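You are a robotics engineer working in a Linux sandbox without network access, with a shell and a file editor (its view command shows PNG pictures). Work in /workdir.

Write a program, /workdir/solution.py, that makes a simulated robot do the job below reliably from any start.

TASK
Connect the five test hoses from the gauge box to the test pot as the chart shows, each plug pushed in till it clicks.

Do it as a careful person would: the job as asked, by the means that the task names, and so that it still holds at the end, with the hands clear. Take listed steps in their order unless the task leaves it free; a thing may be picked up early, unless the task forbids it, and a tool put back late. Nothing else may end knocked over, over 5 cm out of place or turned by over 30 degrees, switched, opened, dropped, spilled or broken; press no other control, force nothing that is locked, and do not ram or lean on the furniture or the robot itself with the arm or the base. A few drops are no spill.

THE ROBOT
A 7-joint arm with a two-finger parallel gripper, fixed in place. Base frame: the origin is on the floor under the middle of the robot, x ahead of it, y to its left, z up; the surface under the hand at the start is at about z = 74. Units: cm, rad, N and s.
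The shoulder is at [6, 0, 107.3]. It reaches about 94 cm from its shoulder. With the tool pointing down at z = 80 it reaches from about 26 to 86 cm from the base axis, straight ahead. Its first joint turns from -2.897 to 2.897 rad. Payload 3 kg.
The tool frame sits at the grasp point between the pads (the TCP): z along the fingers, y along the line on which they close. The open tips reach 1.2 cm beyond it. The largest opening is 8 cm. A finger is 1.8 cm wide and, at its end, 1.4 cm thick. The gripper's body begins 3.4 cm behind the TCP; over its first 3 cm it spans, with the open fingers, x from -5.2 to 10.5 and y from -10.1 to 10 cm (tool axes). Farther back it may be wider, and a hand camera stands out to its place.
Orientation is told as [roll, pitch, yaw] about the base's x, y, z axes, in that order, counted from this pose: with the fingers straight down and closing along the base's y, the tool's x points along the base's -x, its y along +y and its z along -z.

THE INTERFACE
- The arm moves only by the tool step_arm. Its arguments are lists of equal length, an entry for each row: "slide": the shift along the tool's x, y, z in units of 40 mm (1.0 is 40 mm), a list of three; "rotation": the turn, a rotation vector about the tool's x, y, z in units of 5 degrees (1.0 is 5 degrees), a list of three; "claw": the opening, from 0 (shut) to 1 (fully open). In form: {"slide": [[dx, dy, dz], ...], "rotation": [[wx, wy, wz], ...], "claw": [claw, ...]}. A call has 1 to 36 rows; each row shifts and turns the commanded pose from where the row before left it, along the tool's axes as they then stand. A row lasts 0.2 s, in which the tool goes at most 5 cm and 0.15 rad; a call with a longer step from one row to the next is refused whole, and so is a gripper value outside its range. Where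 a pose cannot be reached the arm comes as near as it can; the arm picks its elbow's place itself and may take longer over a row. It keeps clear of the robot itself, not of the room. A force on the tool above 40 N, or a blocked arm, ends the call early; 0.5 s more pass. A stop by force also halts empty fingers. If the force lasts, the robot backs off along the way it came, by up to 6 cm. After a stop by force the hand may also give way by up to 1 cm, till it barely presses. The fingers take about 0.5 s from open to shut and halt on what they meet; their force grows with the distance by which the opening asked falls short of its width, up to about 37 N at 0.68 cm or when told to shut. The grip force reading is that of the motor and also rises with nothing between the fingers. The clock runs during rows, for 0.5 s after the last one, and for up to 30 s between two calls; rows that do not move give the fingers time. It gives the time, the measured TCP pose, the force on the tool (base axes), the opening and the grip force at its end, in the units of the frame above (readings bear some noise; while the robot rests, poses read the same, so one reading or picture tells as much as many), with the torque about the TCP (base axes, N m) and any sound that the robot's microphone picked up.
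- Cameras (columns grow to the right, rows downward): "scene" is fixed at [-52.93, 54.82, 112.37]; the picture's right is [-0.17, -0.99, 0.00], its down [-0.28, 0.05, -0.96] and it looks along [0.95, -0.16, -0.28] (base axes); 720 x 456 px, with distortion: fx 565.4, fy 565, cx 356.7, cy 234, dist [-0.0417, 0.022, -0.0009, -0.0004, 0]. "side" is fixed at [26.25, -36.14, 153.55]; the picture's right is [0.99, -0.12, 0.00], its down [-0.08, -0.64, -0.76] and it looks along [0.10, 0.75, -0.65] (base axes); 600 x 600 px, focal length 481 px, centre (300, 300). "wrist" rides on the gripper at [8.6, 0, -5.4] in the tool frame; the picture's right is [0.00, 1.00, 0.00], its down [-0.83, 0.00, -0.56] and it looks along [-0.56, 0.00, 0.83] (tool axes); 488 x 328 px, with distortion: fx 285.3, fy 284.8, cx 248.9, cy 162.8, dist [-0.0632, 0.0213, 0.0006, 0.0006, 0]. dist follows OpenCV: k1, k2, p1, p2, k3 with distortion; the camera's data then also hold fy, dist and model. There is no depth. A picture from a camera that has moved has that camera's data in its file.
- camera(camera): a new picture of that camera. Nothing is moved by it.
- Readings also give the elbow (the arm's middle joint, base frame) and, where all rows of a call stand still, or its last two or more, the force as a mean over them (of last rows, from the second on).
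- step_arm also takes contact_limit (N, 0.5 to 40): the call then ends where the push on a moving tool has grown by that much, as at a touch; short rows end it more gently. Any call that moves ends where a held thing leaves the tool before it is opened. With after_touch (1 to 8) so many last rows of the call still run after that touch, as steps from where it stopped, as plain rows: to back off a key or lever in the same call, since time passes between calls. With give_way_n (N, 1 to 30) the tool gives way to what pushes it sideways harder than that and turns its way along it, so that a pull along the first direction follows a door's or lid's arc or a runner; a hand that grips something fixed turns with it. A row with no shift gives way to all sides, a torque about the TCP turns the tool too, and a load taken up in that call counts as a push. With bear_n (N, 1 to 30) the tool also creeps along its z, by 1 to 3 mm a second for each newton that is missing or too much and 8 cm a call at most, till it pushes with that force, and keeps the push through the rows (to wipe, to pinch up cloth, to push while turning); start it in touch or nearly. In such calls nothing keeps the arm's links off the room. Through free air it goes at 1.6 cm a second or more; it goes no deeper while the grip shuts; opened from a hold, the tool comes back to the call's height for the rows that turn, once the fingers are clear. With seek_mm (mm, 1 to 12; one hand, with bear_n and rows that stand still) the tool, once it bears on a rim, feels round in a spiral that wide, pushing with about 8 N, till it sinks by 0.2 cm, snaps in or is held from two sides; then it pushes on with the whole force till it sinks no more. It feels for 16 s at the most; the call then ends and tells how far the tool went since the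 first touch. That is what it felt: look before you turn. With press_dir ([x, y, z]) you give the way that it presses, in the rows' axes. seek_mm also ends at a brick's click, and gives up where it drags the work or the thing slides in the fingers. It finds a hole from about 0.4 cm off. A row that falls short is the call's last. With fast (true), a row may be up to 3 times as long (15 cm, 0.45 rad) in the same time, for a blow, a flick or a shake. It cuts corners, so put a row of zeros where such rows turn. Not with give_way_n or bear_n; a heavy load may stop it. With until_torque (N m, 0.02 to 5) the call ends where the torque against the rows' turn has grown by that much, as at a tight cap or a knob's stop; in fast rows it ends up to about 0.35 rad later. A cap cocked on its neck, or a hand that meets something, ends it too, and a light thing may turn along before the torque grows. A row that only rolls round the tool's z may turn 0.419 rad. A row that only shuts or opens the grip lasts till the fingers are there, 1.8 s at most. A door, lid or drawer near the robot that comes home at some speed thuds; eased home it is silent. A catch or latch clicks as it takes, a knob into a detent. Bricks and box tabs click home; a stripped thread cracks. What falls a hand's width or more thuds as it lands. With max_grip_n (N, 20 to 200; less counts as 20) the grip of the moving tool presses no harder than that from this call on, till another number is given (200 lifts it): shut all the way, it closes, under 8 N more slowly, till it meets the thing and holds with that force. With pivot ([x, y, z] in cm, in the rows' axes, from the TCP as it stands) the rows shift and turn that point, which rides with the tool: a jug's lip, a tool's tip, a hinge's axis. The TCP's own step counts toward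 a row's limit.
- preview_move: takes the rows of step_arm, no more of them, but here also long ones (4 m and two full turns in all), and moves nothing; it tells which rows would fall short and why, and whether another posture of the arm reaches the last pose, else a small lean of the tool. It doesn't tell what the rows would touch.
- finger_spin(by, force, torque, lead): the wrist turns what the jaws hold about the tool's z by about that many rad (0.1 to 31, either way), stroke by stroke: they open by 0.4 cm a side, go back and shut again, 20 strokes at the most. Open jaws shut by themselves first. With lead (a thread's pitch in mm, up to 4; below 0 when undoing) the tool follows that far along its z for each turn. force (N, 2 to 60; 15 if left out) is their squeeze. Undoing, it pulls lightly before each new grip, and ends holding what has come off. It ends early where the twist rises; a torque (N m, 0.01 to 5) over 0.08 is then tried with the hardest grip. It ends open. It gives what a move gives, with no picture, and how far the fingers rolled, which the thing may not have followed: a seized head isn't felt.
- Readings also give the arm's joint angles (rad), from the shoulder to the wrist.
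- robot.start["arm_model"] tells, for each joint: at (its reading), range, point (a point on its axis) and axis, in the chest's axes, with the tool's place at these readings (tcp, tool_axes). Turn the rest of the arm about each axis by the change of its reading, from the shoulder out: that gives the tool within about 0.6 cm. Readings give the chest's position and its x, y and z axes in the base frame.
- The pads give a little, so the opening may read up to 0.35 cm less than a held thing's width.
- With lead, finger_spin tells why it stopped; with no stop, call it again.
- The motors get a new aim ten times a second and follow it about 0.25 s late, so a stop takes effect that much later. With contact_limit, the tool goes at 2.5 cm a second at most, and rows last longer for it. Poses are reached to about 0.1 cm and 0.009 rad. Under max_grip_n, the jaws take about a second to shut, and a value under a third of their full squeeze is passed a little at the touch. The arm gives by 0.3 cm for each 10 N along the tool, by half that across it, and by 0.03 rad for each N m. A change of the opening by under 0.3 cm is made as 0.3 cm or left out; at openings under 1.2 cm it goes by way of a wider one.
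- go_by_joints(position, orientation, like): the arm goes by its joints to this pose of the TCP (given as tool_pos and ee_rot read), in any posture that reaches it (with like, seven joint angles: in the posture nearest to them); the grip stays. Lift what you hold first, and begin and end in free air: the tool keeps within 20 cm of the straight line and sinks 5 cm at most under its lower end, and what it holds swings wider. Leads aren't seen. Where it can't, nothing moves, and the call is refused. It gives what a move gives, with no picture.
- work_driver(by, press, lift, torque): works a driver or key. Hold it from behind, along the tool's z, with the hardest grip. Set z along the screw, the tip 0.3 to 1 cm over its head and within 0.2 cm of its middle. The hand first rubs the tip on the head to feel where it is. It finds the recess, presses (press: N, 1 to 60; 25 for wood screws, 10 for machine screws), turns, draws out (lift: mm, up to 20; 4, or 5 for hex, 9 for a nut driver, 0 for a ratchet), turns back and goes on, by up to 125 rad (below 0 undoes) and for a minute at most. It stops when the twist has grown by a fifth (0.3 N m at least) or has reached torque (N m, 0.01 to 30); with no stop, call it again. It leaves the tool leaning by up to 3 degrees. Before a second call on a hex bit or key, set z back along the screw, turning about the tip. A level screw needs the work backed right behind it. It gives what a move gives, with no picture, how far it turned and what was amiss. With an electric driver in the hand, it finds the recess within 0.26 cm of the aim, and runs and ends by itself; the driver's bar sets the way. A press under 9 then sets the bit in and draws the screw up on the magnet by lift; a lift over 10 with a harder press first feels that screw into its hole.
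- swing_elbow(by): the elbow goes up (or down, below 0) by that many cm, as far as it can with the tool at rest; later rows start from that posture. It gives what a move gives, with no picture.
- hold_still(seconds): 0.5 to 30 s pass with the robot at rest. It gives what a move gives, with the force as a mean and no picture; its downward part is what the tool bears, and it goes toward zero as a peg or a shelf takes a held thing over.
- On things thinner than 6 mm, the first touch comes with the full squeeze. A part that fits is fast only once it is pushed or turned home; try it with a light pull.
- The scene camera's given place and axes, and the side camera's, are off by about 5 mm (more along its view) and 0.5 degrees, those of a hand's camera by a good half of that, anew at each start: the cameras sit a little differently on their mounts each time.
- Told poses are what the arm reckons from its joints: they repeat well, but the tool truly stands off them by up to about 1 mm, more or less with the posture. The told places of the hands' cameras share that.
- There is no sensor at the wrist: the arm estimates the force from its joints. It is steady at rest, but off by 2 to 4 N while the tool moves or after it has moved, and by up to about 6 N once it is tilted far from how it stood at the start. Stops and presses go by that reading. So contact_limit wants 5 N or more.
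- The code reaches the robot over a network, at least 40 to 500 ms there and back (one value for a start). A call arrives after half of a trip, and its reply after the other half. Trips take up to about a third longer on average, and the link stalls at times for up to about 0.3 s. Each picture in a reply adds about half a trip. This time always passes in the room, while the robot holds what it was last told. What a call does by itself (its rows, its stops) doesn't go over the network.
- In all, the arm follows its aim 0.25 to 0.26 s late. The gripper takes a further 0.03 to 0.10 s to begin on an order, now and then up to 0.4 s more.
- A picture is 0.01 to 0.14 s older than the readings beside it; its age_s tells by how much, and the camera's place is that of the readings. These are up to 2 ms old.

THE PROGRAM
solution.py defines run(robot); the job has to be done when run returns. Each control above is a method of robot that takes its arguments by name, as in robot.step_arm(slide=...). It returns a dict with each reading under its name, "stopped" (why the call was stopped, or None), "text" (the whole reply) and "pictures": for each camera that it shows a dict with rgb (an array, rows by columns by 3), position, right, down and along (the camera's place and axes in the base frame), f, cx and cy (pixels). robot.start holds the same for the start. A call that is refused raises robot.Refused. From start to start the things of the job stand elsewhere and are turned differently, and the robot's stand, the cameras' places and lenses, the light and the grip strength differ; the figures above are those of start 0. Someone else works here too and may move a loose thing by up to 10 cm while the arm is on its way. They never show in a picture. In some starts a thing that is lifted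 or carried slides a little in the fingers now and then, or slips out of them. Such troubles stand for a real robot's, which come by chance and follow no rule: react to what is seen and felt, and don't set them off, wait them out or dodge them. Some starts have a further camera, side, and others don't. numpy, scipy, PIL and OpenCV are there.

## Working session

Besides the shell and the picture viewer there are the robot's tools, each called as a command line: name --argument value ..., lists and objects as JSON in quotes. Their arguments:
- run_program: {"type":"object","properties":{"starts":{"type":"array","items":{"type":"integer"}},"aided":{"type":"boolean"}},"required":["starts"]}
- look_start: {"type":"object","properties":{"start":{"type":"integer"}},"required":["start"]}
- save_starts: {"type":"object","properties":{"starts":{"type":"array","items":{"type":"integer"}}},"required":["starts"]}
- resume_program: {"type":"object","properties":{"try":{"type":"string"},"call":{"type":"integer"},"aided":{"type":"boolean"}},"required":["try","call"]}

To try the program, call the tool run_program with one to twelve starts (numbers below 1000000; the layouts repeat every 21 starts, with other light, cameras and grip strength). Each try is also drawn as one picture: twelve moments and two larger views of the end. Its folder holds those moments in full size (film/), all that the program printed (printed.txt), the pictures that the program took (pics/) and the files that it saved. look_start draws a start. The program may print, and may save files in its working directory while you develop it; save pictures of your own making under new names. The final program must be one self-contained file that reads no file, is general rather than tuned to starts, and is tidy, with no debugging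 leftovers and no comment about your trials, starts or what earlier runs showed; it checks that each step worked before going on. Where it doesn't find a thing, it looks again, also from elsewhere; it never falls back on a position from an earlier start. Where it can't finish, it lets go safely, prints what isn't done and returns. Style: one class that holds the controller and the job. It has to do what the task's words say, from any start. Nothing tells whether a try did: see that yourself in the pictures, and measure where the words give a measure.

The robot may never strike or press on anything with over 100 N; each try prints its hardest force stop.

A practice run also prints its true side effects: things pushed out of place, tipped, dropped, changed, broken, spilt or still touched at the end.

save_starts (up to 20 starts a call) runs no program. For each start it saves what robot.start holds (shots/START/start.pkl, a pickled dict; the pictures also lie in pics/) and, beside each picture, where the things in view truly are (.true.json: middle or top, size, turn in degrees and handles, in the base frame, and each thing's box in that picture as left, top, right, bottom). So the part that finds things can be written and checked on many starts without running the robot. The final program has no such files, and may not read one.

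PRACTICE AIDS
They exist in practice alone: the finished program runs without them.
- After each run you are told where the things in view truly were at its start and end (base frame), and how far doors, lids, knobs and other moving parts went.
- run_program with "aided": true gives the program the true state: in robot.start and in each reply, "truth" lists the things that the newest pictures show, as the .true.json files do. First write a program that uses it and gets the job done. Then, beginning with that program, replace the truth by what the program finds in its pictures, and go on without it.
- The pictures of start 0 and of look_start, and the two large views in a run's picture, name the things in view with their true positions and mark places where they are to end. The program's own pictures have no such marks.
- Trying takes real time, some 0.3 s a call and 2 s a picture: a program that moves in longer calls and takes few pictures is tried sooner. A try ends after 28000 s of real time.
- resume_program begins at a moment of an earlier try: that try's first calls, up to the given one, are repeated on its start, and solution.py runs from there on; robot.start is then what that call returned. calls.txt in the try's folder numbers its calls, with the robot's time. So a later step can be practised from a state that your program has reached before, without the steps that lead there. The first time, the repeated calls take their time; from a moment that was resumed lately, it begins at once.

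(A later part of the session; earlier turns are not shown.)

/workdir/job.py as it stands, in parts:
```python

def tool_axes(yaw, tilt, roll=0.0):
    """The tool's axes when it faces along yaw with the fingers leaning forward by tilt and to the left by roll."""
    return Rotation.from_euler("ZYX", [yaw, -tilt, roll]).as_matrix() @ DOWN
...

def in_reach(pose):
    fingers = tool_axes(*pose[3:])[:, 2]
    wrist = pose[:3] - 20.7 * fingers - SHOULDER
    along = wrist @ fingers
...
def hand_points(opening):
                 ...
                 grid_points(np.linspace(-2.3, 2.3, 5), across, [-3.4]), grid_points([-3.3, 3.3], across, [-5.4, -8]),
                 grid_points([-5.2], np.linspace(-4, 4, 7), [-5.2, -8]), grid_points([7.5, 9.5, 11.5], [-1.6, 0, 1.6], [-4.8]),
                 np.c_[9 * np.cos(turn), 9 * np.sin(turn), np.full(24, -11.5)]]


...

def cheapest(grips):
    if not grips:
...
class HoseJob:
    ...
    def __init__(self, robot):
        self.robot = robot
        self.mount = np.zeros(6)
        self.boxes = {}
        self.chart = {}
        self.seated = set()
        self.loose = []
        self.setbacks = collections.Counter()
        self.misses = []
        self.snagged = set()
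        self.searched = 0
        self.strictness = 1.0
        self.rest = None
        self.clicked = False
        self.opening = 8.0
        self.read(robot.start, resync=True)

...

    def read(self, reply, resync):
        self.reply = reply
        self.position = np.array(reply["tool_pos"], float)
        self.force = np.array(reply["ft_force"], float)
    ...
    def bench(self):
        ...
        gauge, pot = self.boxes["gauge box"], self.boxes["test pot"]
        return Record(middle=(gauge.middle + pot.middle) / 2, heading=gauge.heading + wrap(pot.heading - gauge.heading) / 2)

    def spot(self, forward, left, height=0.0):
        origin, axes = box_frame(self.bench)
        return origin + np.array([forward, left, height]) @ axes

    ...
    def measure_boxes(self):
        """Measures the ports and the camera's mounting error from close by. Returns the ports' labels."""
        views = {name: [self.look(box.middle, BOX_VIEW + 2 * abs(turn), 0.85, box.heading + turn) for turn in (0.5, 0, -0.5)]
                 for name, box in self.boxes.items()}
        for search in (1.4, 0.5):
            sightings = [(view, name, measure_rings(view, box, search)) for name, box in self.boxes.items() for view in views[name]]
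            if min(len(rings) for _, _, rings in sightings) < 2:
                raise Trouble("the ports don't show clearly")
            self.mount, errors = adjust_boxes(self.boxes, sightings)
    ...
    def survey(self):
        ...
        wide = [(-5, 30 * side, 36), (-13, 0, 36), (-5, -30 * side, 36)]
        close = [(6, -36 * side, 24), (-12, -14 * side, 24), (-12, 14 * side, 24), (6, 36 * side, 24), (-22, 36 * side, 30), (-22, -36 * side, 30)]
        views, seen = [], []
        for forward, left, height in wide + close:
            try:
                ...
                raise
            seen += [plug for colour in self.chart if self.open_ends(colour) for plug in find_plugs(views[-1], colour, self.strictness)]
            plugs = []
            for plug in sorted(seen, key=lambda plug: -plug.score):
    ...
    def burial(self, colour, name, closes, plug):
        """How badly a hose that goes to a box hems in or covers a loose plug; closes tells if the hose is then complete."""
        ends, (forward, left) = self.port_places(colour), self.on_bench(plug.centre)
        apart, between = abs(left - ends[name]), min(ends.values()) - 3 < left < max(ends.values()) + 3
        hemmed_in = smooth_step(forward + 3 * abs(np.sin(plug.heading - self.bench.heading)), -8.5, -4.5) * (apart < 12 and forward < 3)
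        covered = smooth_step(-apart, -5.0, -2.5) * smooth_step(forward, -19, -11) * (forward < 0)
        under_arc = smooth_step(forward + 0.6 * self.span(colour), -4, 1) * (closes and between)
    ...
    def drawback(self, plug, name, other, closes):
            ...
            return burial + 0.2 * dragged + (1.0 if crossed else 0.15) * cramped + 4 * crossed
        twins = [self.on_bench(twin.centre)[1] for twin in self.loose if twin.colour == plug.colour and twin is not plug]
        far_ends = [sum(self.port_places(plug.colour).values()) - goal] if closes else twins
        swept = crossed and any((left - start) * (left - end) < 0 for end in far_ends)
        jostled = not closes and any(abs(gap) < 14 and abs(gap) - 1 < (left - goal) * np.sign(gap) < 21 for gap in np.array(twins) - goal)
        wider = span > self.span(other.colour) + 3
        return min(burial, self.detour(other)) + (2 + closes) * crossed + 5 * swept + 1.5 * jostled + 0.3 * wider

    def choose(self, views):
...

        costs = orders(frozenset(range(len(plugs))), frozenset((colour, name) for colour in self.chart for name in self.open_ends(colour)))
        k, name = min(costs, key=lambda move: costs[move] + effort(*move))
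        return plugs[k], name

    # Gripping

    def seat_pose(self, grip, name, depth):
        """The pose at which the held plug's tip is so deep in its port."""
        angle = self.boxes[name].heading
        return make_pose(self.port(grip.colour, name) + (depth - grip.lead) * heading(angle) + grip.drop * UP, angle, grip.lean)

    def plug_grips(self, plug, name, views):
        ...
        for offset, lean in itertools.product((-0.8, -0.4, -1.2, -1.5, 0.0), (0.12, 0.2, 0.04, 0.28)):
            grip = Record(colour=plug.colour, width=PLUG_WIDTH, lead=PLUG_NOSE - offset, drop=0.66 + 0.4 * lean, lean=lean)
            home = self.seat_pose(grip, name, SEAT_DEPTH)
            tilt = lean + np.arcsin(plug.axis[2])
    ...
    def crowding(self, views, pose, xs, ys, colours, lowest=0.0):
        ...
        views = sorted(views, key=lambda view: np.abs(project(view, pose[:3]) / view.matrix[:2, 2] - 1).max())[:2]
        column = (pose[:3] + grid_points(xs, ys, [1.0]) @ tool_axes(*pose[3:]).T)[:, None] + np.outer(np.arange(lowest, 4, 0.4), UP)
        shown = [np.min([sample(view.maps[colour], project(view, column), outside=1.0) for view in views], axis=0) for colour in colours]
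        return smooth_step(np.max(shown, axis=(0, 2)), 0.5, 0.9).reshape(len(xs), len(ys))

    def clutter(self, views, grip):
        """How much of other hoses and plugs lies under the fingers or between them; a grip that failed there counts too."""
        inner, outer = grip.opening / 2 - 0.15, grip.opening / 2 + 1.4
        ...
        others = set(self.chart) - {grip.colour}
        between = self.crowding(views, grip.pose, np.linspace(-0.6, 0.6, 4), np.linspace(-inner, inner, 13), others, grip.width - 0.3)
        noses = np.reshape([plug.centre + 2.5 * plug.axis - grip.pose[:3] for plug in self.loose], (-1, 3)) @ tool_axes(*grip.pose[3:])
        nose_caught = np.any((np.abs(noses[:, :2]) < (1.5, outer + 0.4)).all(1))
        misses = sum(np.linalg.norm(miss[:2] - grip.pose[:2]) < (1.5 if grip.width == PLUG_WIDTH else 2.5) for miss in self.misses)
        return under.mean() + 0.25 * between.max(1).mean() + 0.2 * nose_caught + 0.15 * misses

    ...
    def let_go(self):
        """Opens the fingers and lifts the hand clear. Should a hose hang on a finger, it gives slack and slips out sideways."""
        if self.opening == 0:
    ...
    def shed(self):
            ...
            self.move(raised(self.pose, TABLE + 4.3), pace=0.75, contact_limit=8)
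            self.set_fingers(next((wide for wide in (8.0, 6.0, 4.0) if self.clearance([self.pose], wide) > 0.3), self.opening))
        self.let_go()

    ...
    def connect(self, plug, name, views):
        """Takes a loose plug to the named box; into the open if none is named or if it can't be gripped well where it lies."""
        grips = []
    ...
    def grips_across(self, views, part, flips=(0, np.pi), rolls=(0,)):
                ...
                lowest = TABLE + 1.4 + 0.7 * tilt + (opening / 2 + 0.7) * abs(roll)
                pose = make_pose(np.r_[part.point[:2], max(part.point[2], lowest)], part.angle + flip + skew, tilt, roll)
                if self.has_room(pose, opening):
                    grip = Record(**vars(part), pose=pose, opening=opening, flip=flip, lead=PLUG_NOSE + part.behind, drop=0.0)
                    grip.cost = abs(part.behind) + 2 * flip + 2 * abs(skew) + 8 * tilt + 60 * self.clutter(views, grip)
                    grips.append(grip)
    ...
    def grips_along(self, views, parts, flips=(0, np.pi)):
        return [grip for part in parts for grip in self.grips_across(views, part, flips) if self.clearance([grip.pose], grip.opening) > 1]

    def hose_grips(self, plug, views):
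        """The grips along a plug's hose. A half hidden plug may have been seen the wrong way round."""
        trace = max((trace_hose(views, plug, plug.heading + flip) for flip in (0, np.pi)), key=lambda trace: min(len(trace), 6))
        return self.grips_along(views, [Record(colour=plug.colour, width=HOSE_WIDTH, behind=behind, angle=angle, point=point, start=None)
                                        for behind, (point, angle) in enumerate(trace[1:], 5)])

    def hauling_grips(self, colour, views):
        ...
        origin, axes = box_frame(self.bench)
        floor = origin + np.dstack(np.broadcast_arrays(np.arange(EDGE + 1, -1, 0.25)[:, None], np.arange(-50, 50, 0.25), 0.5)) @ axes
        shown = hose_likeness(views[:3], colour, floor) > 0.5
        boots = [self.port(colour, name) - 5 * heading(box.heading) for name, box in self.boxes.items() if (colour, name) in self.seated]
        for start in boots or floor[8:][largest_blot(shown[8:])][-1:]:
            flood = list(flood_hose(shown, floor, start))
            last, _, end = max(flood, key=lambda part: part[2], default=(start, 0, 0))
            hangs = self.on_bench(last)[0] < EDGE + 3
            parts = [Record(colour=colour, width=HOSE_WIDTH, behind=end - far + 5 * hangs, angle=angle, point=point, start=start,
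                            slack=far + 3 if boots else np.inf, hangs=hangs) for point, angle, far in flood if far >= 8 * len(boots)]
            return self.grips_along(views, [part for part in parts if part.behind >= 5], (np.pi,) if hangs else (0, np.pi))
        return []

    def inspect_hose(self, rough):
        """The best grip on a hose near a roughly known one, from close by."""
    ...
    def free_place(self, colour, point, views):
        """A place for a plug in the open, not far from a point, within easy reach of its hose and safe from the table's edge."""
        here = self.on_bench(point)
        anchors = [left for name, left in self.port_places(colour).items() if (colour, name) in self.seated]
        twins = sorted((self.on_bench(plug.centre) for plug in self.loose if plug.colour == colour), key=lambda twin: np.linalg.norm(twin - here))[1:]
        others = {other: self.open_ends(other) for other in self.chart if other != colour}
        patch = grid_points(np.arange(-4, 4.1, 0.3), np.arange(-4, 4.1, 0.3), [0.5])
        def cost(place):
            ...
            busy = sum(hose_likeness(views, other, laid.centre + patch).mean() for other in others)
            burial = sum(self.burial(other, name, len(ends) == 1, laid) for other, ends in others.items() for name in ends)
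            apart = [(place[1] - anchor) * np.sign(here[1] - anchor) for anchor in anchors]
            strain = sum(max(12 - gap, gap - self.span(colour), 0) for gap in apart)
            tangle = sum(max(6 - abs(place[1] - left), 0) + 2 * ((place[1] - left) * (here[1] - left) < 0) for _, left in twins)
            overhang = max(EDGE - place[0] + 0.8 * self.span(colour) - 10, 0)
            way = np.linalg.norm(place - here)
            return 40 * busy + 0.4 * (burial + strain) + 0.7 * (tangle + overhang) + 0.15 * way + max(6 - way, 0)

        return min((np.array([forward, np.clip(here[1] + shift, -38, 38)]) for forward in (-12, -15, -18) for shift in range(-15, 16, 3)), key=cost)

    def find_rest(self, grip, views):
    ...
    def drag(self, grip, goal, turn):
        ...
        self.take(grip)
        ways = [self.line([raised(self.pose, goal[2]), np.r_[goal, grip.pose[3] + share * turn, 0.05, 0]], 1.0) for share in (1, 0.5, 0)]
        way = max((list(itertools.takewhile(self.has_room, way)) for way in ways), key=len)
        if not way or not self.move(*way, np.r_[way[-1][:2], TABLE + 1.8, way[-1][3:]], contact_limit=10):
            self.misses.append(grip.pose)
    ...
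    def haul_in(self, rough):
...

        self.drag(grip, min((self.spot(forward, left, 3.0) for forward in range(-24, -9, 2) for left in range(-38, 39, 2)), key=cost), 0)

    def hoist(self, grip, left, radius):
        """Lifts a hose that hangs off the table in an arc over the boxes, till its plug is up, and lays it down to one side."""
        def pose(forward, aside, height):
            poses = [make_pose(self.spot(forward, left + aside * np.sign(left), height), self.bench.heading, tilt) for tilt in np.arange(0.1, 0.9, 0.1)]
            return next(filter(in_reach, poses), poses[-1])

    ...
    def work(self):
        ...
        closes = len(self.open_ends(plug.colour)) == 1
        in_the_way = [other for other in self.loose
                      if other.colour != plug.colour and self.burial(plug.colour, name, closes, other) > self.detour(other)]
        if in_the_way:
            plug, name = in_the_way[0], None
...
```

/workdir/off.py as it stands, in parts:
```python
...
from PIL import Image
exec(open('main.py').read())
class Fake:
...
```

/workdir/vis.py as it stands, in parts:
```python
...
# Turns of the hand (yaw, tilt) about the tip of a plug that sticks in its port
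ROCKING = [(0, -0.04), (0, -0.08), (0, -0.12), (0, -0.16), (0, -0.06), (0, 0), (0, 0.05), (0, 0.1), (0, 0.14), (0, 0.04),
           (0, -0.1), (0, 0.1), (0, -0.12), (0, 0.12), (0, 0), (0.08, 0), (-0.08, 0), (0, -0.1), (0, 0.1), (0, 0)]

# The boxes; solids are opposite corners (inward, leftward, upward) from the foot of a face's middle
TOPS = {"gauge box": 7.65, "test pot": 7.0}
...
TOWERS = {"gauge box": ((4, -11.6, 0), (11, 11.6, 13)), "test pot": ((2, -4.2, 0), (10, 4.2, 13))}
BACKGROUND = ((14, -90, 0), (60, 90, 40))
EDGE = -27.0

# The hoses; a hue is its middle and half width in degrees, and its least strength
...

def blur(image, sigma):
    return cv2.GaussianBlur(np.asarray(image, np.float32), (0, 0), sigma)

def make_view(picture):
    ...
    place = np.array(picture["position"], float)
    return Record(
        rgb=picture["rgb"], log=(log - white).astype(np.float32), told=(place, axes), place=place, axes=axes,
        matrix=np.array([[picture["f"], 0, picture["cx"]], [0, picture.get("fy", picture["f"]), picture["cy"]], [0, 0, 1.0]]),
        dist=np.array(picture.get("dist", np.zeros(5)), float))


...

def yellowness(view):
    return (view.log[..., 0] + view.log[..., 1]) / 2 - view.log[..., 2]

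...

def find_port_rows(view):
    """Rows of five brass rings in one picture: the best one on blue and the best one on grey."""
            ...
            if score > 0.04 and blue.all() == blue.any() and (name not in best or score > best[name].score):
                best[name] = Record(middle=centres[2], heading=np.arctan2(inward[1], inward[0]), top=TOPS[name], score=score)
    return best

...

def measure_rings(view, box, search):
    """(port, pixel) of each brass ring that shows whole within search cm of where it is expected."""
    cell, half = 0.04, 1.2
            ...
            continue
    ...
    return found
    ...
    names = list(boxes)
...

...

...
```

```bash
cd /workdir && cat > tidy.py <<'E'
def edit(path, pairs):
    s=open(path).read()
    for a,b in pairs:
        assert s.count(a)==1,(s.count(a),a)
        s=s.replace(a,b)
    open(path,'w').write(s)

edit('vis.py',[
("""ROCKING = [(0, -0.04), (0, -0.08), (0, -0.12), (0, -0.16), (0, -0.06), (0, 0), (0, 0.05), (0, 0.1), (0, 0.14), (0, 0.04),
           (0, -0.1), (0, 0.1), (0, -0.12), (0, 0.12), (0, 0), (0.08, 0), (-0.08, 0), (0, -0.1), (0, 0.1), (0, 0)]
""","""ROCKING = [(0, -0.04), (0, -0.08), (0, -0.12), (0, -0.16), (0, -0.06), (0, 0), (0, 0.05), (0, 0.1), (0, 0.14),
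           (0, 0.04), (0, -0.1), (0, 0.1), (0, -0.12), (0, 0.12), (0, 0), (0.08, 0), (-0.08, 0), (0, -0.1), (0, 0.1),
           (0, 0)]
"""),
("""BACKGROUND = ((14, -90, 0), (60, 90, 40))
EDGE = -27.0
""","""
# The room kept clear for the chart and the bins behind the boxes, and the table's near edge
BACKGROUND = ((14, -90, 0), (60, 90, 40))
EDGE = -27.0
"""),
("""def blur(image, sigma):
""","""# Pictures

def blur(image, sigma):
"""),
("""    return Record(
        rgb=picture["rgb"], log=(log - white).astype(np.float32), told=(place, axes), place=place, axes=axes,
        matrix=np.array([[picture["f"], 0, picture["cx"]], [0, picture.get("fy", picture["f"]), picture["cy"]], [0, 0, 1.0]]),
        dist=np.array(picture.get("dist", np.zeros(5)), float))
""","""    fx, fy = picture["f"], picture.get("fy", picture["f"])
    return Record(log=(log - white).astype(np.float32), told=(place, axes), place=place, axes=axes,
                  matrix=np.array([[fx, 0, picture["cx"]], [0, fy, picture["cy"]], [0, 0, 1.0]]),
                  dist=np.array(picture.get("dist", np.zeros(5)), float))
"""),
("""def yellowness(view):
""","""# Finding the boxes

def yellowness(view):
"""),
("""                best[name] = Record(middle=centres[2], heading=np.arctan2(inward[1], inward[0]), top=TOPS[name], score=score)
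""","""                angle = np.arctan2(inward[1], inward[0])
                best[name] = Record(middle=centres[2], heading=angle, top=TOPS[name], score=score)
"""),
("""def measure_rings(view, box, search):
""","""def peak_offset(before, top, after):
    \"\"\"Where a parabola through three neighbouring values peaks, from the middle one.\"\"\"
    return 0.5 * (before - after) / min(before - 2 * top + after, -1e-9)


def measure_rings(view, box, search):
"""),
("""        peak = lambda a, b, c: 0.5 * (a - c) / min(a - 2 * b + c, -1e-9)
        right = (col + peak(*match[row, col - 1:col + 2]) - len(match) // 2) * cell
        down = (row + peak(*match[row - 1:row + 2, col]) - len(match) // 2) * cell
""","""        right = (col + peak_offset(*match[row, col - 1:col + 2]) - len(match) // 2) * cell
        down = (row + peak_offset(*match[row - 1:row + 2, col]) - len(match) // 2) * cell
"""),
('''to all rings seen. Returns the latter."""''','''to all rings seen.

    Returns the mounting error and the errors that remain, in pixels.
    """'''),
("""    points = box.middle + (box.top - PORT_HEIGHT) * UP + inward[:, None, None] * heading(angle) + left[:, None] * leftward(angle)
""","""    edge = box.middle + (box.top - PORT_HEIGHT) * UP
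    points = edge + inward[:, None, None] * heading(angle) + left[:, None] * leftward(angle)
"""),
("""        return Record(score=scores.max(), turn=turn, heading=angle, middle=box.middle + inward * heading(angle) + left * leftward(angle))
""","""        middle = box.middle + inward * heading(angle) + left * leftward(angle)
        return Record(score=scores.max(), turn=turn, heading=angle, middle=middle)
"""),
("""def colour_maps(view):
""","""# Colours, labels and the chart

def colour_maps(view):
"""),
("""            cells = [np.dstack(np.meshgrid(np.linspace(*span, 48), row + np.linspace(-0.6, 0.45, 48))) for row in range(5)]
""","""            across, down = np.linspace(*span, 48), np.linspace(-0.6, 0.45, 48)
            cells = [np.dstack(np.meshgrid(across, row + down)) for row in range(5)]
"""),
("""def contrast(inside, outside):
""","""# Finding plugs and hoses

def contrast(inside, outside):
"""),
("""    moves = np.array([[1, 0, 0, 0, 0], [0, 1, 0, 0, 0], [0, 0, 1, 0, 0], [0, 0, 0, 1, 0], [0, 0, 0, 0, 1], [0, 0, 0, 1, 1.0]])
""","""    # The unknowns are x, y, twice the heading and the lifts of the two ends; a lift goes along the line of sight.
    moves = np.r_[np.eye(5), [[0, 0, 0, 1, 1]]]
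"""),
("""        trials = best + step * moves
        trials[:, 3:] = np.maximum(trials[:, 3:], 0)
        winner = (likeness(trials) @ PART_WEIGHTS).argmax()
        best, step = trials[winner], step if winner else step / 2
""","""        nearby = best + step * moves
        nearby[:, 3:] = np.maximum(nearby[:, 3:], 0)
        winner = (likeness(nearby) @ PART_WEIGHTS).argmax()
        best, step = nearby[winner], step if winner else step / 2
"""),
("""    return Record(colour=colour, centre=centre, axis=axis, heading=wrap(best[2] / 2), parts=parts, score=parts @ PART_WEIGHTS)
""","""    return Record(colour=colour, centre=centre, axis=axis, heading=wrap(best[2] / 2),
                  parts=parts, score=parts @ PART_WEIGHTS)
"""),
("""            found.append(max((fit_plug([view], colour, centres[best], turns[best] + flip, lift=False) for flip in (0, np.pi)),
                             key=lambda plug: plug.score))
""","""            fits = [fit_plug([view], colour, centres[best], turns[best] + flip, lift=False) for flip in (0, np.pi)]
            found.append(max(fits, key=lambda plug: plug.score))
"""),
("""            seen = hose_likeness(views, plug.colour, point - ways[:, None] * (reach + np.linspace(0, 2.2, 12))[:, None]).mean(1)
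""","""            pieces = point - ways[:, None] * (reach + np.linspace(0, 2.2, 12))[:, None]
            seen = hose_likeness(views, plug.colour, pieces).mean(1)
"""),
('''"""Points on a hose that shows on a floor grid of 0.25 cm, each with its heading and its distance along the hose from a start."""''',
 '''"""Points on a hose that shows on a grid of 0.25 cm, each with its heading and its distance from a start."""'''),
("""    shift, turn, lift = (a.ravel() for a in np.meshgrid(np.arange(-2, 2.1, 0.15), np.linspace(-0.5, 0.5, 9), np.arange(0.3, 3, 0.4)))
""","""    grid = np.meshgrid(np.arange(-2, 2.1, 0.15), np.linspace(-0.5, 0.5, 9), np.arange(0.3, 3, 0.4))
    shift, turn, lift = (a.ravel() for a in grid)
"""),
("""    scores = np.min([sum(weight * hose_likeness([view], colour, line + offset * side).mean(1)
                         for offset, weight in ((-0.55, -0.5), (-0.12, 0.5), (0.12, 0.5), (0.55, -0.5))) for view in views], axis=0)
""","""    profile = ((-0.55, -0.5), (-0.12, 0.5), (0.12, 0.5), (0.55, -0.5))
    scores = np.min([sum(weight * hose_likeness([view], colour, line + offset * side).mean(1)
                         for offset, weight in profile) for view in views], axis=0)
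"""),
("""    pixels = project(view, np.concatenate([corners + share * (corners[:, None] - corners) for share in (0, 0.25, 0.5)]).reshape(-1, 3))
""","""    points = np.concatenate([corners + share * (corners[:, None] - corners) for share in (0, 0.25, 0.5)])
    pixels = project(view, points.reshape(-1, 3))
"""),
])

edit('job.py',[
("""def tool_axes(yaw, tilt, roll=0.0):
""","""# Poses and the hand's shape

def tool_axes(yaw, tilt, roll=0.0):
"""),
("""def in_reach(pose):
""","""def in_reach(pose):
    \"\"\"Whether the arm can take a pose without stretching out fully, folding up or overturning its wrist.\"\"\"
"""),
("""                 grid_points([-5.2], np.linspace(-4, 4, 7), [-5.2, -8]), grid_points([7.5, 9.5, 11.5], [-1.6, 0, 1.6], [-4.8]),
""","""                 grid_points([-5.2], np.linspace(-4, 4, 7), [-5.2, -8]),
                 grid_points([7.5, 9.5, 11.5], [-1.6, 0, 1.6], [-4.8]),
"""),
("""        self.mount = np.zeros(6)
        self.boxes = {}
        self.chart = {}
        self.seated = set()
        self.loose = []
        self.setbacks = collections.Counter()
        self.misses = []
        self.snagged = set()
        self.searched = 0
        self.strictness = 1.0
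        self.rest = None
        self.clicked = False
        self.opening = 8.0
""","""        self.mount = np.zeros(6)  # the wrist camera's mounting error
        self.boxes = {}
        self.chart = {}  # colour -> box -> port
        self.seated = set()  # (colour, box) of the plugs that are in
        self.loose = []  # the plugs on the table, as last seen
        self.setbacks = collections.Counter()  # by colour, since its last plug went in
        self.misses = []  # poses at which a grip failed
        self.snagged = set()  # colours that are to be carried wide round the other hoses
        self.searched = 0  # how many plugs the last survey left unfound
        self.strictness = 1.0  # how fully a plug has to show
        self.rest = None  # where the held thing can be laid down
        self.clicked = False
        self.opening = 8.0
"""),
("""    def read(self, reply, resync):
""","""    def read(self, reply, resync):
        \"\"\"Takes in a reply; with resync, the next move is reckoned from the measured pose.\"\"\"
"""),
("""        return Record(middle=(gauge.middle + pot.middle) / 2, heading=gauge.heading + wrap(pot.heading - gauge.heading) / 2)
""","""        angle = gauge.heading + wrap(pot.heading - gauge.heading) / 2
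        return Record(middle=(gauge.middle + pot.middle) / 2, heading=angle)
"""),
("""    def spot(self, forward, left, height=0.0):
""","""    def spot(self, forward, left, height=0.0):
        \"\"\"The point so far forward of the boxes' faces, to the left of the gap between them and over the table.\"\"\"
"""),
("""        views = {name: [self.look(box.middle, BOX_VIEW + 2 * abs(turn), 0.85, box.heading + turn) for turn in (0.5, 0, -0.5)]
                 for name, box in self.boxes.items()}
""","""        views = {name: [self.look(box.middle, BOX_VIEW + 2 * abs(turn), 0.85, box.heading + turn)
                        for turn in (0.5, 0, -0.5)] for name, box in self.boxes.items()}
"""),
("""            sightings = [(view, name, measure_rings(view, box, search)) for name, box in self.boxes.items() for view in views[name]]
""","""            sightings = [(view, name, measure_rings(view, box, search))
                         for name, box in self.boxes.items() for view in views[name]]
"""),
("""        close = [(6, -36 * side, 24), (-12, -14 * side, 24), (-12, 14 * side, 24), (6, 36 * side, 24), (-22, 36 * side, 30), (-22, -36 * side, 30)]
""","""        close = [(6, -36 * side, 24), (-12, -14 * side, 24), (-12, 14 * side, 24), (6, 36 * side, 24),
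                 (-22, 36 * side, 30), (-22, -36 * side, 30)]
"""),
("""            seen += [plug for colour in self.chart if self.open_ends(colour) for plug in find_plugs(views[-1], colour, self.strictness)]
""","""            for colour in filter(self.open_ends, self.chart):
                seen += find_plugs(views[-1], colour, self.strictness)
"""),
('''"""How badly a hose that goes to a box hems in or covers a loose plug; closes tells if the hose is then complete."""''',
 '''"""How badly a hose that goes to a box hems in or covers a loose plug; closes: its other end is in."""'''),
("""        hemmed_in = smooth_step(forward + 3 * abs(np.sin(plug.heading - self.bench.heading)), -8.5, -4.5) * (apart < 12 and forward < 3)
""","""        crosswise = abs(np.sin(plug.heading - self.bench.heading))
        hemmed_in = smooth_step(forward + 3 * crosswise, -8.5, -4.5) * (apart < 12 and forward < 3)
"""),
("""        twins = [self.on_bench(twin.centre)[1] for twin in self.loose if twin.colour == plug.colour and twin is not plug]
""","""        twins = [self.on_bench(twin.centre)[1] for twin in self.loose
                 if twin.colour == plug.colour and twin is not plug]
"""),
("""        jostled = not closes and any(abs(gap) < 14 and abs(gap) - 1 < (left - goal) * np.sign(gap) < 21 for gap in np.array(twins) - goal)
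""","""        jostled = not closes and any(abs(gap) < 14 and abs(gap) - 1 < (left - goal) * np.sign(gap) < 21
                                     for gap in np.array(twins) - goal)
"""),
("""        costs = orders(frozenset(range(len(plugs))), frozenset((colour, name) for colour in self.chart for name in self.open_ends(colour)))
""","""        open_ends = frozenset((colour, name) for colour in self.chart for name in self.open_ends(colour))
        costs = orders(frozenset(range(len(plugs))), open_ends)
"""),
("""    # Gripping

""","""    # Gripping. A grip's lead and drop tell how far the plug's tip is ahead of and below the grasp point.

"""),
("""        return make_pose(self.port(grip.colour, name) + (depth - grip.lead) * heading(angle) + grip.drop * UP, angle, grip.lean)
""","""        position = self.port(grip.colour, name) + (depth - grip.lead) * heading(angle) + grip.drop * UP
        return make_pose(position, angle, grip.lean)
"""),
("""            grip = Record(colour=plug.colour, width=PLUG_WIDTH, lead=PLUG_NOSE - offset, drop=0.66 + 0.4 * lean, lean=lean)
""","""            grip = Record(colour=plug.colour, width=PLUG_WIDTH, lean=lean,
                          lead=PLUG_NOSE - offset, drop=0.66 + 0.4 * lean)
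"""),
("""        column = (pose[:3] + grid_points(xs, ys, [1.0]) @ tool_axes(*pose[3:]).T)[:, None] + np.outer(np.arange(lowest, 4, 0.4), UP)
        shown = [np.min([sample(view.maps[colour], project(view, column), outside=1.0) for view in views], axis=0) for colour in colours]
""","""        tips = pose[:3] + grid_points(xs, ys, [1.0]) @ tool_axes(*pose[3:]).T
        column = tips[:, None] + np.outer(np.arange(lowest, 4, 0.4), UP)
        shown = [np.min([sample(view.maps[colour], project(view, column), outside=1.0) for view in views], axis=0)
                 for colour in colours]
"""),
('''"""How much of other hoses and plugs lies under the fingers or between them; a grip that failed there counts too."""''',
 '''"""How much of other hoses and plugs lies under or between the fingers; a failed grip there counts too."""'''),
("""        between = self.crowding(views, grip.pose, np.linspace(-0.6, 0.6, 4), np.linspace(-inner, inner, 13), others, grip.width - 0.3)
        noses = np.reshape([plug.centre + 2.5 * plug.axis - grip.pose[:3] for plug in self.loose], (-1, 3)) @ tool_axes(*grip.pose[3:])
        nose_caught = np.any((np.abs(noses[:, :2]) < (1.5, outer + 0.4)).all(1))
        misses = sum(np.linalg.norm(miss[:2] - grip.pose[:2]) < (1.5 if grip.width == PLUG_WIDTH else 2.5) for miss in self.misses)
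""","""        gap = np.linspace(-inner, inner, 13)
        between = self.crowding(views, grip.pose, np.linspace(-0.6, 0.6, 4), gap, others, grip.width - 0.3)
        noses = np.reshape([plug.centre + 2.5 * plug.axis - grip.pose[:3] for plug in self.loose], (-1, 3))
        nose_caught = np.any((np.abs(noses @ tool_axes(*grip.pose[3:]))[:, :2] < (1.5, outer + 0.4)).all(1))
        near = 1.5 if grip.width == PLUG_WIDTH else 2.5
        misses = sum(np.linalg.norm(miss[:2] - grip.pose[:2]) < near for miss in self.misses)
"""),
('''"""Opens the fingers and lifts the hand clear. Should a hose hang on a finger, it gives slack and slips out sideways."""''',
 '''"""Opens the fingers and lifts the hand; if a hose hangs on a finger, gives slack and slips out sideways."""'''),
("""            self.set_fingers(next((wide for wide in (8.0, 6.0, 4.0) if self.clearance([self.pose], wide) > 0.3), self.opening))
""","""            openings = (wide for wide in (8.0, 6.0, 4.0) if self.clearance([self.pose], wide) > 0.3)
            self.set_fingers(next(openings, self.opening))
"""),
('''"""Takes a loose plug to the named box; into the open if none is named or if it can't be gripped well where it lies."""''',
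 '''"""Takes a loose plug to the named box; into the open if none is named or if it can't be gripped well."""'''),
("""                pose = make_pose(np.r_[part.point[:2], max(part.point[2], lowest)], part.angle + flip + skew, tilt, roll)
                if self.has_room(pose, opening):
                    grip = Record(**vars(part), pose=pose, opening=opening, flip=flip, lead=PLUG_NOSE + part.behind, drop=0.0)
""","""                pose = raised(make_pose(part.point, part.angle + flip + skew, tilt, roll), lowest)
                if self.has_room(pose, opening):
                    grip = Record(**vars(part), pose=pose, opening=opening, flip=flip,
                                  lead=PLUG_NOSE + part.behind, drop=0.0)
"""),
("""        return [grip for part in parts for grip in self.grips_across(views, part, flips) if self.clearance([grip.pose], grip.opening) > 1]
""","""        return [grip for part in parts for grip in self.grips_across(views, part, flips)
                if self.clearance([grip.pose], grip.opening) > 1]
"""),
("""        trace = max((trace_hose(views, plug, plug.heading + flip) for flip in (0, np.pi)), key=lambda trace: min(len(trace), 6))
        return self.grips_along(views, [Record(colour=plug.colour, width=HOSE_WIDTH, behind=behind, angle=angle, point=point, start=None)
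                                        for behind, (point, angle) in enumerate(trace[1:], 5)])
""","""        traces = [trace_hose(views, plug, plug.heading + flip) for flip in (0, np.pi)]
        trace = max(traces, key=lambda trace: min(len(trace), 6))
        parts = [Record(colour=plug.colour, width=HOSE_WIDTH, behind=behind, angle=angle, point=point, start=None)
                 for behind, (point, angle) in enumerate(trace[1:], 5)]
        return self.grips_along(views, parts)
"""),
("""        floor = origin + np.dstack(np.broadcast_arrays(np.arange(EDGE + 1, -1, 0.25)[:, None], np.arange(-50, 50, 0.25), 0.5)) @ axes
""","""        grid = np.broadcast_arrays(np.arange(EDGE + 1, -1, 0.25)[:, None], np.arange(-50, 50, 0.25), 0.5)
        floor = origin + np.dstack(grid) @ axes
"""),
("""        boots = [self.port(colour, name) - 5 * heading(box.heading) for name, box in self.boxes.items() if (colour, name) in self.seated]
""","""        boots = [self.port(colour, name) - 5 * heading(box.heading)
                 for name, box in self.boxes.items() if (colour, name) in self.seated]
"""),
("""            parts = [Record(colour=colour, width=HOSE_WIDTH, behind=end - far + 5 * hangs, angle=angle, point=point, start=start,
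                            slack=far + 3 if boots else np.inf, hangs=hangs) for point, angle, far in flood if far >= 8 * len(boots)]
            return self.grips_along(views, [part for part in parts if part.behind >= 5], (np.pi,) if hangs else (0, np.pi))
""","""            parts = [Record(colour=colour, width=HOSE_WIDTH, behind=end - far + 5 * hangs, angle=angle, point=point,
                            start=start, slack=far + 3 if boots else np.inf, hangs=hangs)
                     for point, angle, far in flood if far >= 8 * len(boots)]
            flips = (np.pi,) if hangs else (0, np.pi)
            return self.grips_along(views, [part for part in parts if part.behind >= 5], flips)
"""),
('''"""A place for a plug in the open, not far from a point, within easy reach of its hose and safe from the table's edge."""''',
 '''"""A place for a plug in the open: near a point, within easy reach of its hose, safe from the table's edge."""'''),
("""        twins = sorted((self.on_bench(plug.centre) for plug in self.loose if plug.colour == colour), key=lambda twin: np.linalg.norm(twin - here))[1:]
""","""        plugs = [self.on_bench(plug.centre) for plug in self.loose if plug.colour == colour]
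        twins = sorted(plugs, key=lambda plug: np.linalg.norm(plug - here))[1:]
"""),
("""            burial = sum(self.burial(other, name, len(ends) == 1, laid) for other, ends in others.items() for name in ends)
""","""            burial = sum(self.burial(other, name, len(ends) == 1, laid)
                         for other, ends in others.items() for name in ends)
"""),
("""            tangle = sum(max(6 - abs(place[1] - left), 0) + 2 * ((place[1] - left) * (here[1] - left) < 0) for _, left in twins)
""","""            tangle = sum(max(6 - abs(place[1] - left), 0) + 2 * ((place[1] - left) * (here[1] - left) < 0)
                         for _, left in twins)
"""),
("""        return min((np.array([forward, np.clip(here[1] + shift, -38, 38)]) for forward in (-12, -15, -18) for shift in range(-15, 16, 3)), key=cost)
""","""        lefts = np.clip(here[1] + np.arange(-15, 16, 3), -38, 38)
        return min((np.array([forward, left]) for forward in (-12, -15, -18) for left in lefts), key=cost)
"""),
("""        ways = [self.line([raised(self.pose, goal[2]), np.r_[goal, grip.pose[3] + share * turn, 0.05, 0]], 1.0) for share in (1, 0.5, 0)]
""","""        ways = [self.line([raised(self.pose, goal[2]), np.r_[goal, grip.pose[3] + share * turn, 0.05, 0]], 1.0)
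                for share in (1, 0.5, 0)]
"""),
("""        self.drag(grip, min((self.spot(forward, left, 3.0) for forward in range(-24, -9, 2) for left in range(-38, 39, 2)), key=cost), 0)
""","""        places = [self.spot(forward, left, 3.0) for forward in range(-24, -9, 2) for left in range(-38, 39, 2)]
        self.drag(grip, min(places, key=cost), 0)
"""),
('''"""Lifts a hose that hangs off the table in an arc over the boxes, till its plug is up, and lays it down to one side."""''',
 '''"""Lifts a hose that hangs off the table in an arc over the boxes and lays it down to one side."""'''),
("""            poses = [make_pose(self.spot(forward, left + aside * np.sign(left), height), self.bench.heading, tilt) for tilt in np.arange(0.1, 0.9, 0.1)]
""","""            point = self.spot(forward, left + aside * np.sign(left), height)
            poses = [make_pose(point, self.bench.heading, tilt) for tilt in np.arange(0.1, 0.9, 0.1)]
"""),
("""        in_the_way = [other for other in self.loose
                      if other.colour != plug.colour and self.burial(plug.colour, name, closes, other) > self.detour(other)]
""","""        in_the_way = [other for other in self.loose if other.colour != plug.colour
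                      and self.burial(plug.colour, name, closes, other) > self.detour(other)]
"""),
])
E
grep -n "\.rgb" vis.py job.py dev.py; python tidy.py && sh build.sh && awk 'length>120{print FNR": "$0}' main.py; wc -l main.py
cat > t28.py <<'E'
# offline: the tidied code must give the same results as the tested one
import sys,pickle,io,contextlib
src=open('off.py').read()
def results(path):
    g={}; exec(src.replace("open('main.py')",f"open('{path}')"),g); np=g['np']; out=[]
    for run,ks in (('024_start342',(0,8,11)),('024_start380',(0,6)),('021_start311',(12,15)),('023_start336',(10,))):
        o=g['Off'](run); j=o.j
        for k in ks:
            v=o.at(k); out.append([np.r_[p.centre,p.heading,p.score] for p in j.loose])
            j.misses=[np.r_[p.centre,0,0,0] for p in j.loose[:1]]
            if j.loose:
                p,name=j.choose(v); out.append(np.r_[p.centre,len(name)])
                for gs in (j.plug_grips(p,name,v),j.body_grips(p,v),j.hose_grips(p,v)): out.append([np.r_[x.pose,x.cost,x.lead,x.drop] for x in gs])
                out.append(j.free_place(p.colour,p.centre,v)); f=g['fit_plug'](v[:2],p.colour,p.centre+[0,0,1],p.heading); out.append(np.r_[f.centre,f.axis,f.score])
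                out.append(np.hstack(g['fit_hose'](v[:2],p.colour,p.centre-6*p.axis,p.heading)))
            gs=j.hauling_grips('red',v) if j.open_ends('red') else []; out.append([np.r_[x.pose,x.cost,min(x.slack,99)] for x in gs])
            if gs:
                rec=[]; j.inspect_hose=lambda x:x; j.take=lambda x:setattr(j,'pose',x.pose); j.creep=rec.append; j.shed=lambda:0; j.drag=lambda a,b,c:rec.append(np.r_[b,0,0,0])
                j.haul_in(g['cheapest'](gs)); out.append(rec)
        # boxes and chart
        views=[o.view(n) for n in range(9)]
        for name,box in j.boxes.items():
            for v in views[:8]:
                out.append([np.r_[p,px] for p,px in g['measure_rings'](v,box,1.4)])
            f=g['follow_box'](views[3],box); out.append(np.r_[f.score,f.middle,f.heading])
        out.append([np.r_[b.middle,b.heading,b.score] for v in views[:2] for b in g['find_port_rows'](v).values()])
        labs={n:max((v for v in views[2:8]),key=lambda v:(len(g['measure_rings'](v,b,0.5)),v.axes[:,2]@g['heading'](b.heading))) for n,b in j.boxes.items()}
        labs={n:g['port_labels'](v,j.boxes[n]) for n,v in labs.items()}
        v=views[8]; v.maps=g['colour_maps'](v); c=g['read_chart'](v,j.bench.heading,labs); out.append([list(x.values()) for x in (c or {}).values()]); print(run,c==j.chart)
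    return out
import numpy as np
a,b=results('main_024.py'),results('main.py')
print(len(a),len(b),all(np.shape(x)==np.shape(y) and np.allclose(x,y,atol=1e-9) for x,y in zip(a,b)),sum(np.size(x) for x in a))
E
time python t28.py
```

```text
1361 main.py
024_start342 False
024_start380 False
021_start311 False
023_start336 False
024_start342 False
024_start380 False
021_start311 False
023_start336 False
152 152 True 24725
real	2m6.320s
user	2m0.527s
sys	0m1.128s
```

```bash
cd /workdir && cat > t29.py <<'E'
from off import *
for run in ('024_start342','024_start380','023_start336','024_start351'):
    o=Off(run); j=o.j
    views=[o.view(n) for n in range(10)]
    labs={n:max(views[3:9],key=lambda v:(len(measure_rings(v,b,0.5)),v.axes[:,2]@heading(b.heading))) for n,b in j.boxes.items()}
    labs={n:port_labels(v,j.boxes[n]) for n,v in labs.items()}
    v=views[9]; v.maps=colour_maps(v); c=read_chart(v,j.bench.heading,labs); print(run,c==j.chart)
print(c)
E
python t29.py; cp main.py solution.py; cp job.py job_025.py; cp vis.py vis_025.py; python -m py_compile solution.py; grep -n "pickle\|open(\|log(\|Dev\|Spy\|truth" solution.py; grep -n "print(" solution.py; sed -n 1,62p solution.py
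```

```text
024_start342 True
024_start380 True
023_start336 True
024_start351 True
{'red': {'gauge box': 0, 'test pot': 1}, 'yellow': {'gauge box': 1, 'test pot': 0}, 'blue': {'gauge box': 2, 'test pot': 4}, 'green': {'gauge box': 3, 'test pot': 2}, 'black': {'gauge box': 4, 'test pot': 3}}
88:    log = np.log(blur(picture["rgb"], 0.6) + 6)
1338:                print(f"Trying again: {trouble}.")
1352:            print(f"Stopped: {trouble}.")
1354:            print("Not done: no hose is connected.")
1357:                print(f"Not done: the {colour} hose isn't connected to the {name}.")
"""Connects the five test hoses from the gauge box to the test pot as the chart shows.

The wrist camera measures the ports and reads the chart. Then, plug by plug, the robot surveys the
table, takes a plug between its fingers, pushes it into its port until it clicks, and tries it with
a light pull. Lengths are in cm, angles in rad, forces in N; a pose is [x, y, z, yaw, tilt, roll].
"""
import collections
import contextlib
import functools
import itertools
from types import SimpleNamespace as Record

import cv2
import numpy as np
from scipy import ndimage
from scipy.optimize import least_squares, linear_sum_assignment
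from scipy.spatial.transform import Rotation

UP = np.array([0.0, 0.0, 1.0])
TABLE = 74.0

# The robot
DOWN = np.diag([-1.0, 1.0, -1.0])
SHOULDER = np.array([6.0, 0.0, 107.3])
CAMERA_PLACE = np.array([8.6, 0.0, -5.4])
CAMERA_TILT = 0.594
CARRY_HEIGHT = TABLE + 8.0
GRIP_OPENING = 2.6
BOX_VIEW = 11.0
ROUNDS = 50

# Turns of the hand (yaw, tilt) about the tip of a plug that sticks in its port
ROCKING = [(0, -0.04), (0, -0.08), (0, -0.12), (0, -0.16), (0, -0.06), (0, 0), (0, 0.05), (0, 0.1), (0, 0.14),
           (0, 0.04), (0, -0.1), (0, 0.1), (0, -0.12), (0, 0.12), (0, 0), (0.08, 0), (-0.08, 0), (0, -0.1), (0, 0.1),
           (0, 0)]

# The boxes; solids are opposite corners (inward, leftward, upward) from the foot of a face's middle
TOPS = {"gauge box": 7.65, "test pot": 7.0}
PORT_HEIGHT = 4.2
PITCH = 4.6
RING_RADII = (0.58, 0.95)
BLOCKS = {name: ((0, -12.5, 0), (12, 12.5, top)) for name, top in TOPS.items()}
TOWERS = {"gauge box": ((4, -11.6, 0), (11, 11.6, 13)), "test pot": ((2, -4.2, 0), (10, 4.2, 13))}

# The room kept clear for the chart and the bins behind the boxes, and the table's near edge
BACKGROUND = ((14, -90, 0), (60, 90, 40))
EDGE = -27.0

# The hoses; a hue is its middle and half width in degrees, and its least strength
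HUES = {"red": (32, 22, 0.45), "yellow": (80, 24, 0.45), "green": (170, 32, 0.30), "blue": (250, 22, 0.38)}
LEAST_COLLAR = {"black": 0.3, "yellow": -1.0}
HOSE_WIDTH = 0.45
PLUG_WIDTH = 1.38
PLUG_RADIUS = 0.75
PLUG_NOSE = 3.05
SEAT_DEPTH = 1.28

# A grid over a plug and its surroundings, and how much its body, collar and boot count
ALONG, ACROSS = (a.ravel() for a in np.meshgrid(np.arange(-3.075, 2.6, 0.15), np.arange(-1.275, 1.3, 0.15)))
BULGE = np.sqrt(np.maximum(PLUG_RADIUS ** 2 - ACROSS ** 2, 0))
PART_WEIGHTS = np.array([0.6, 0.25, 0.15])
```

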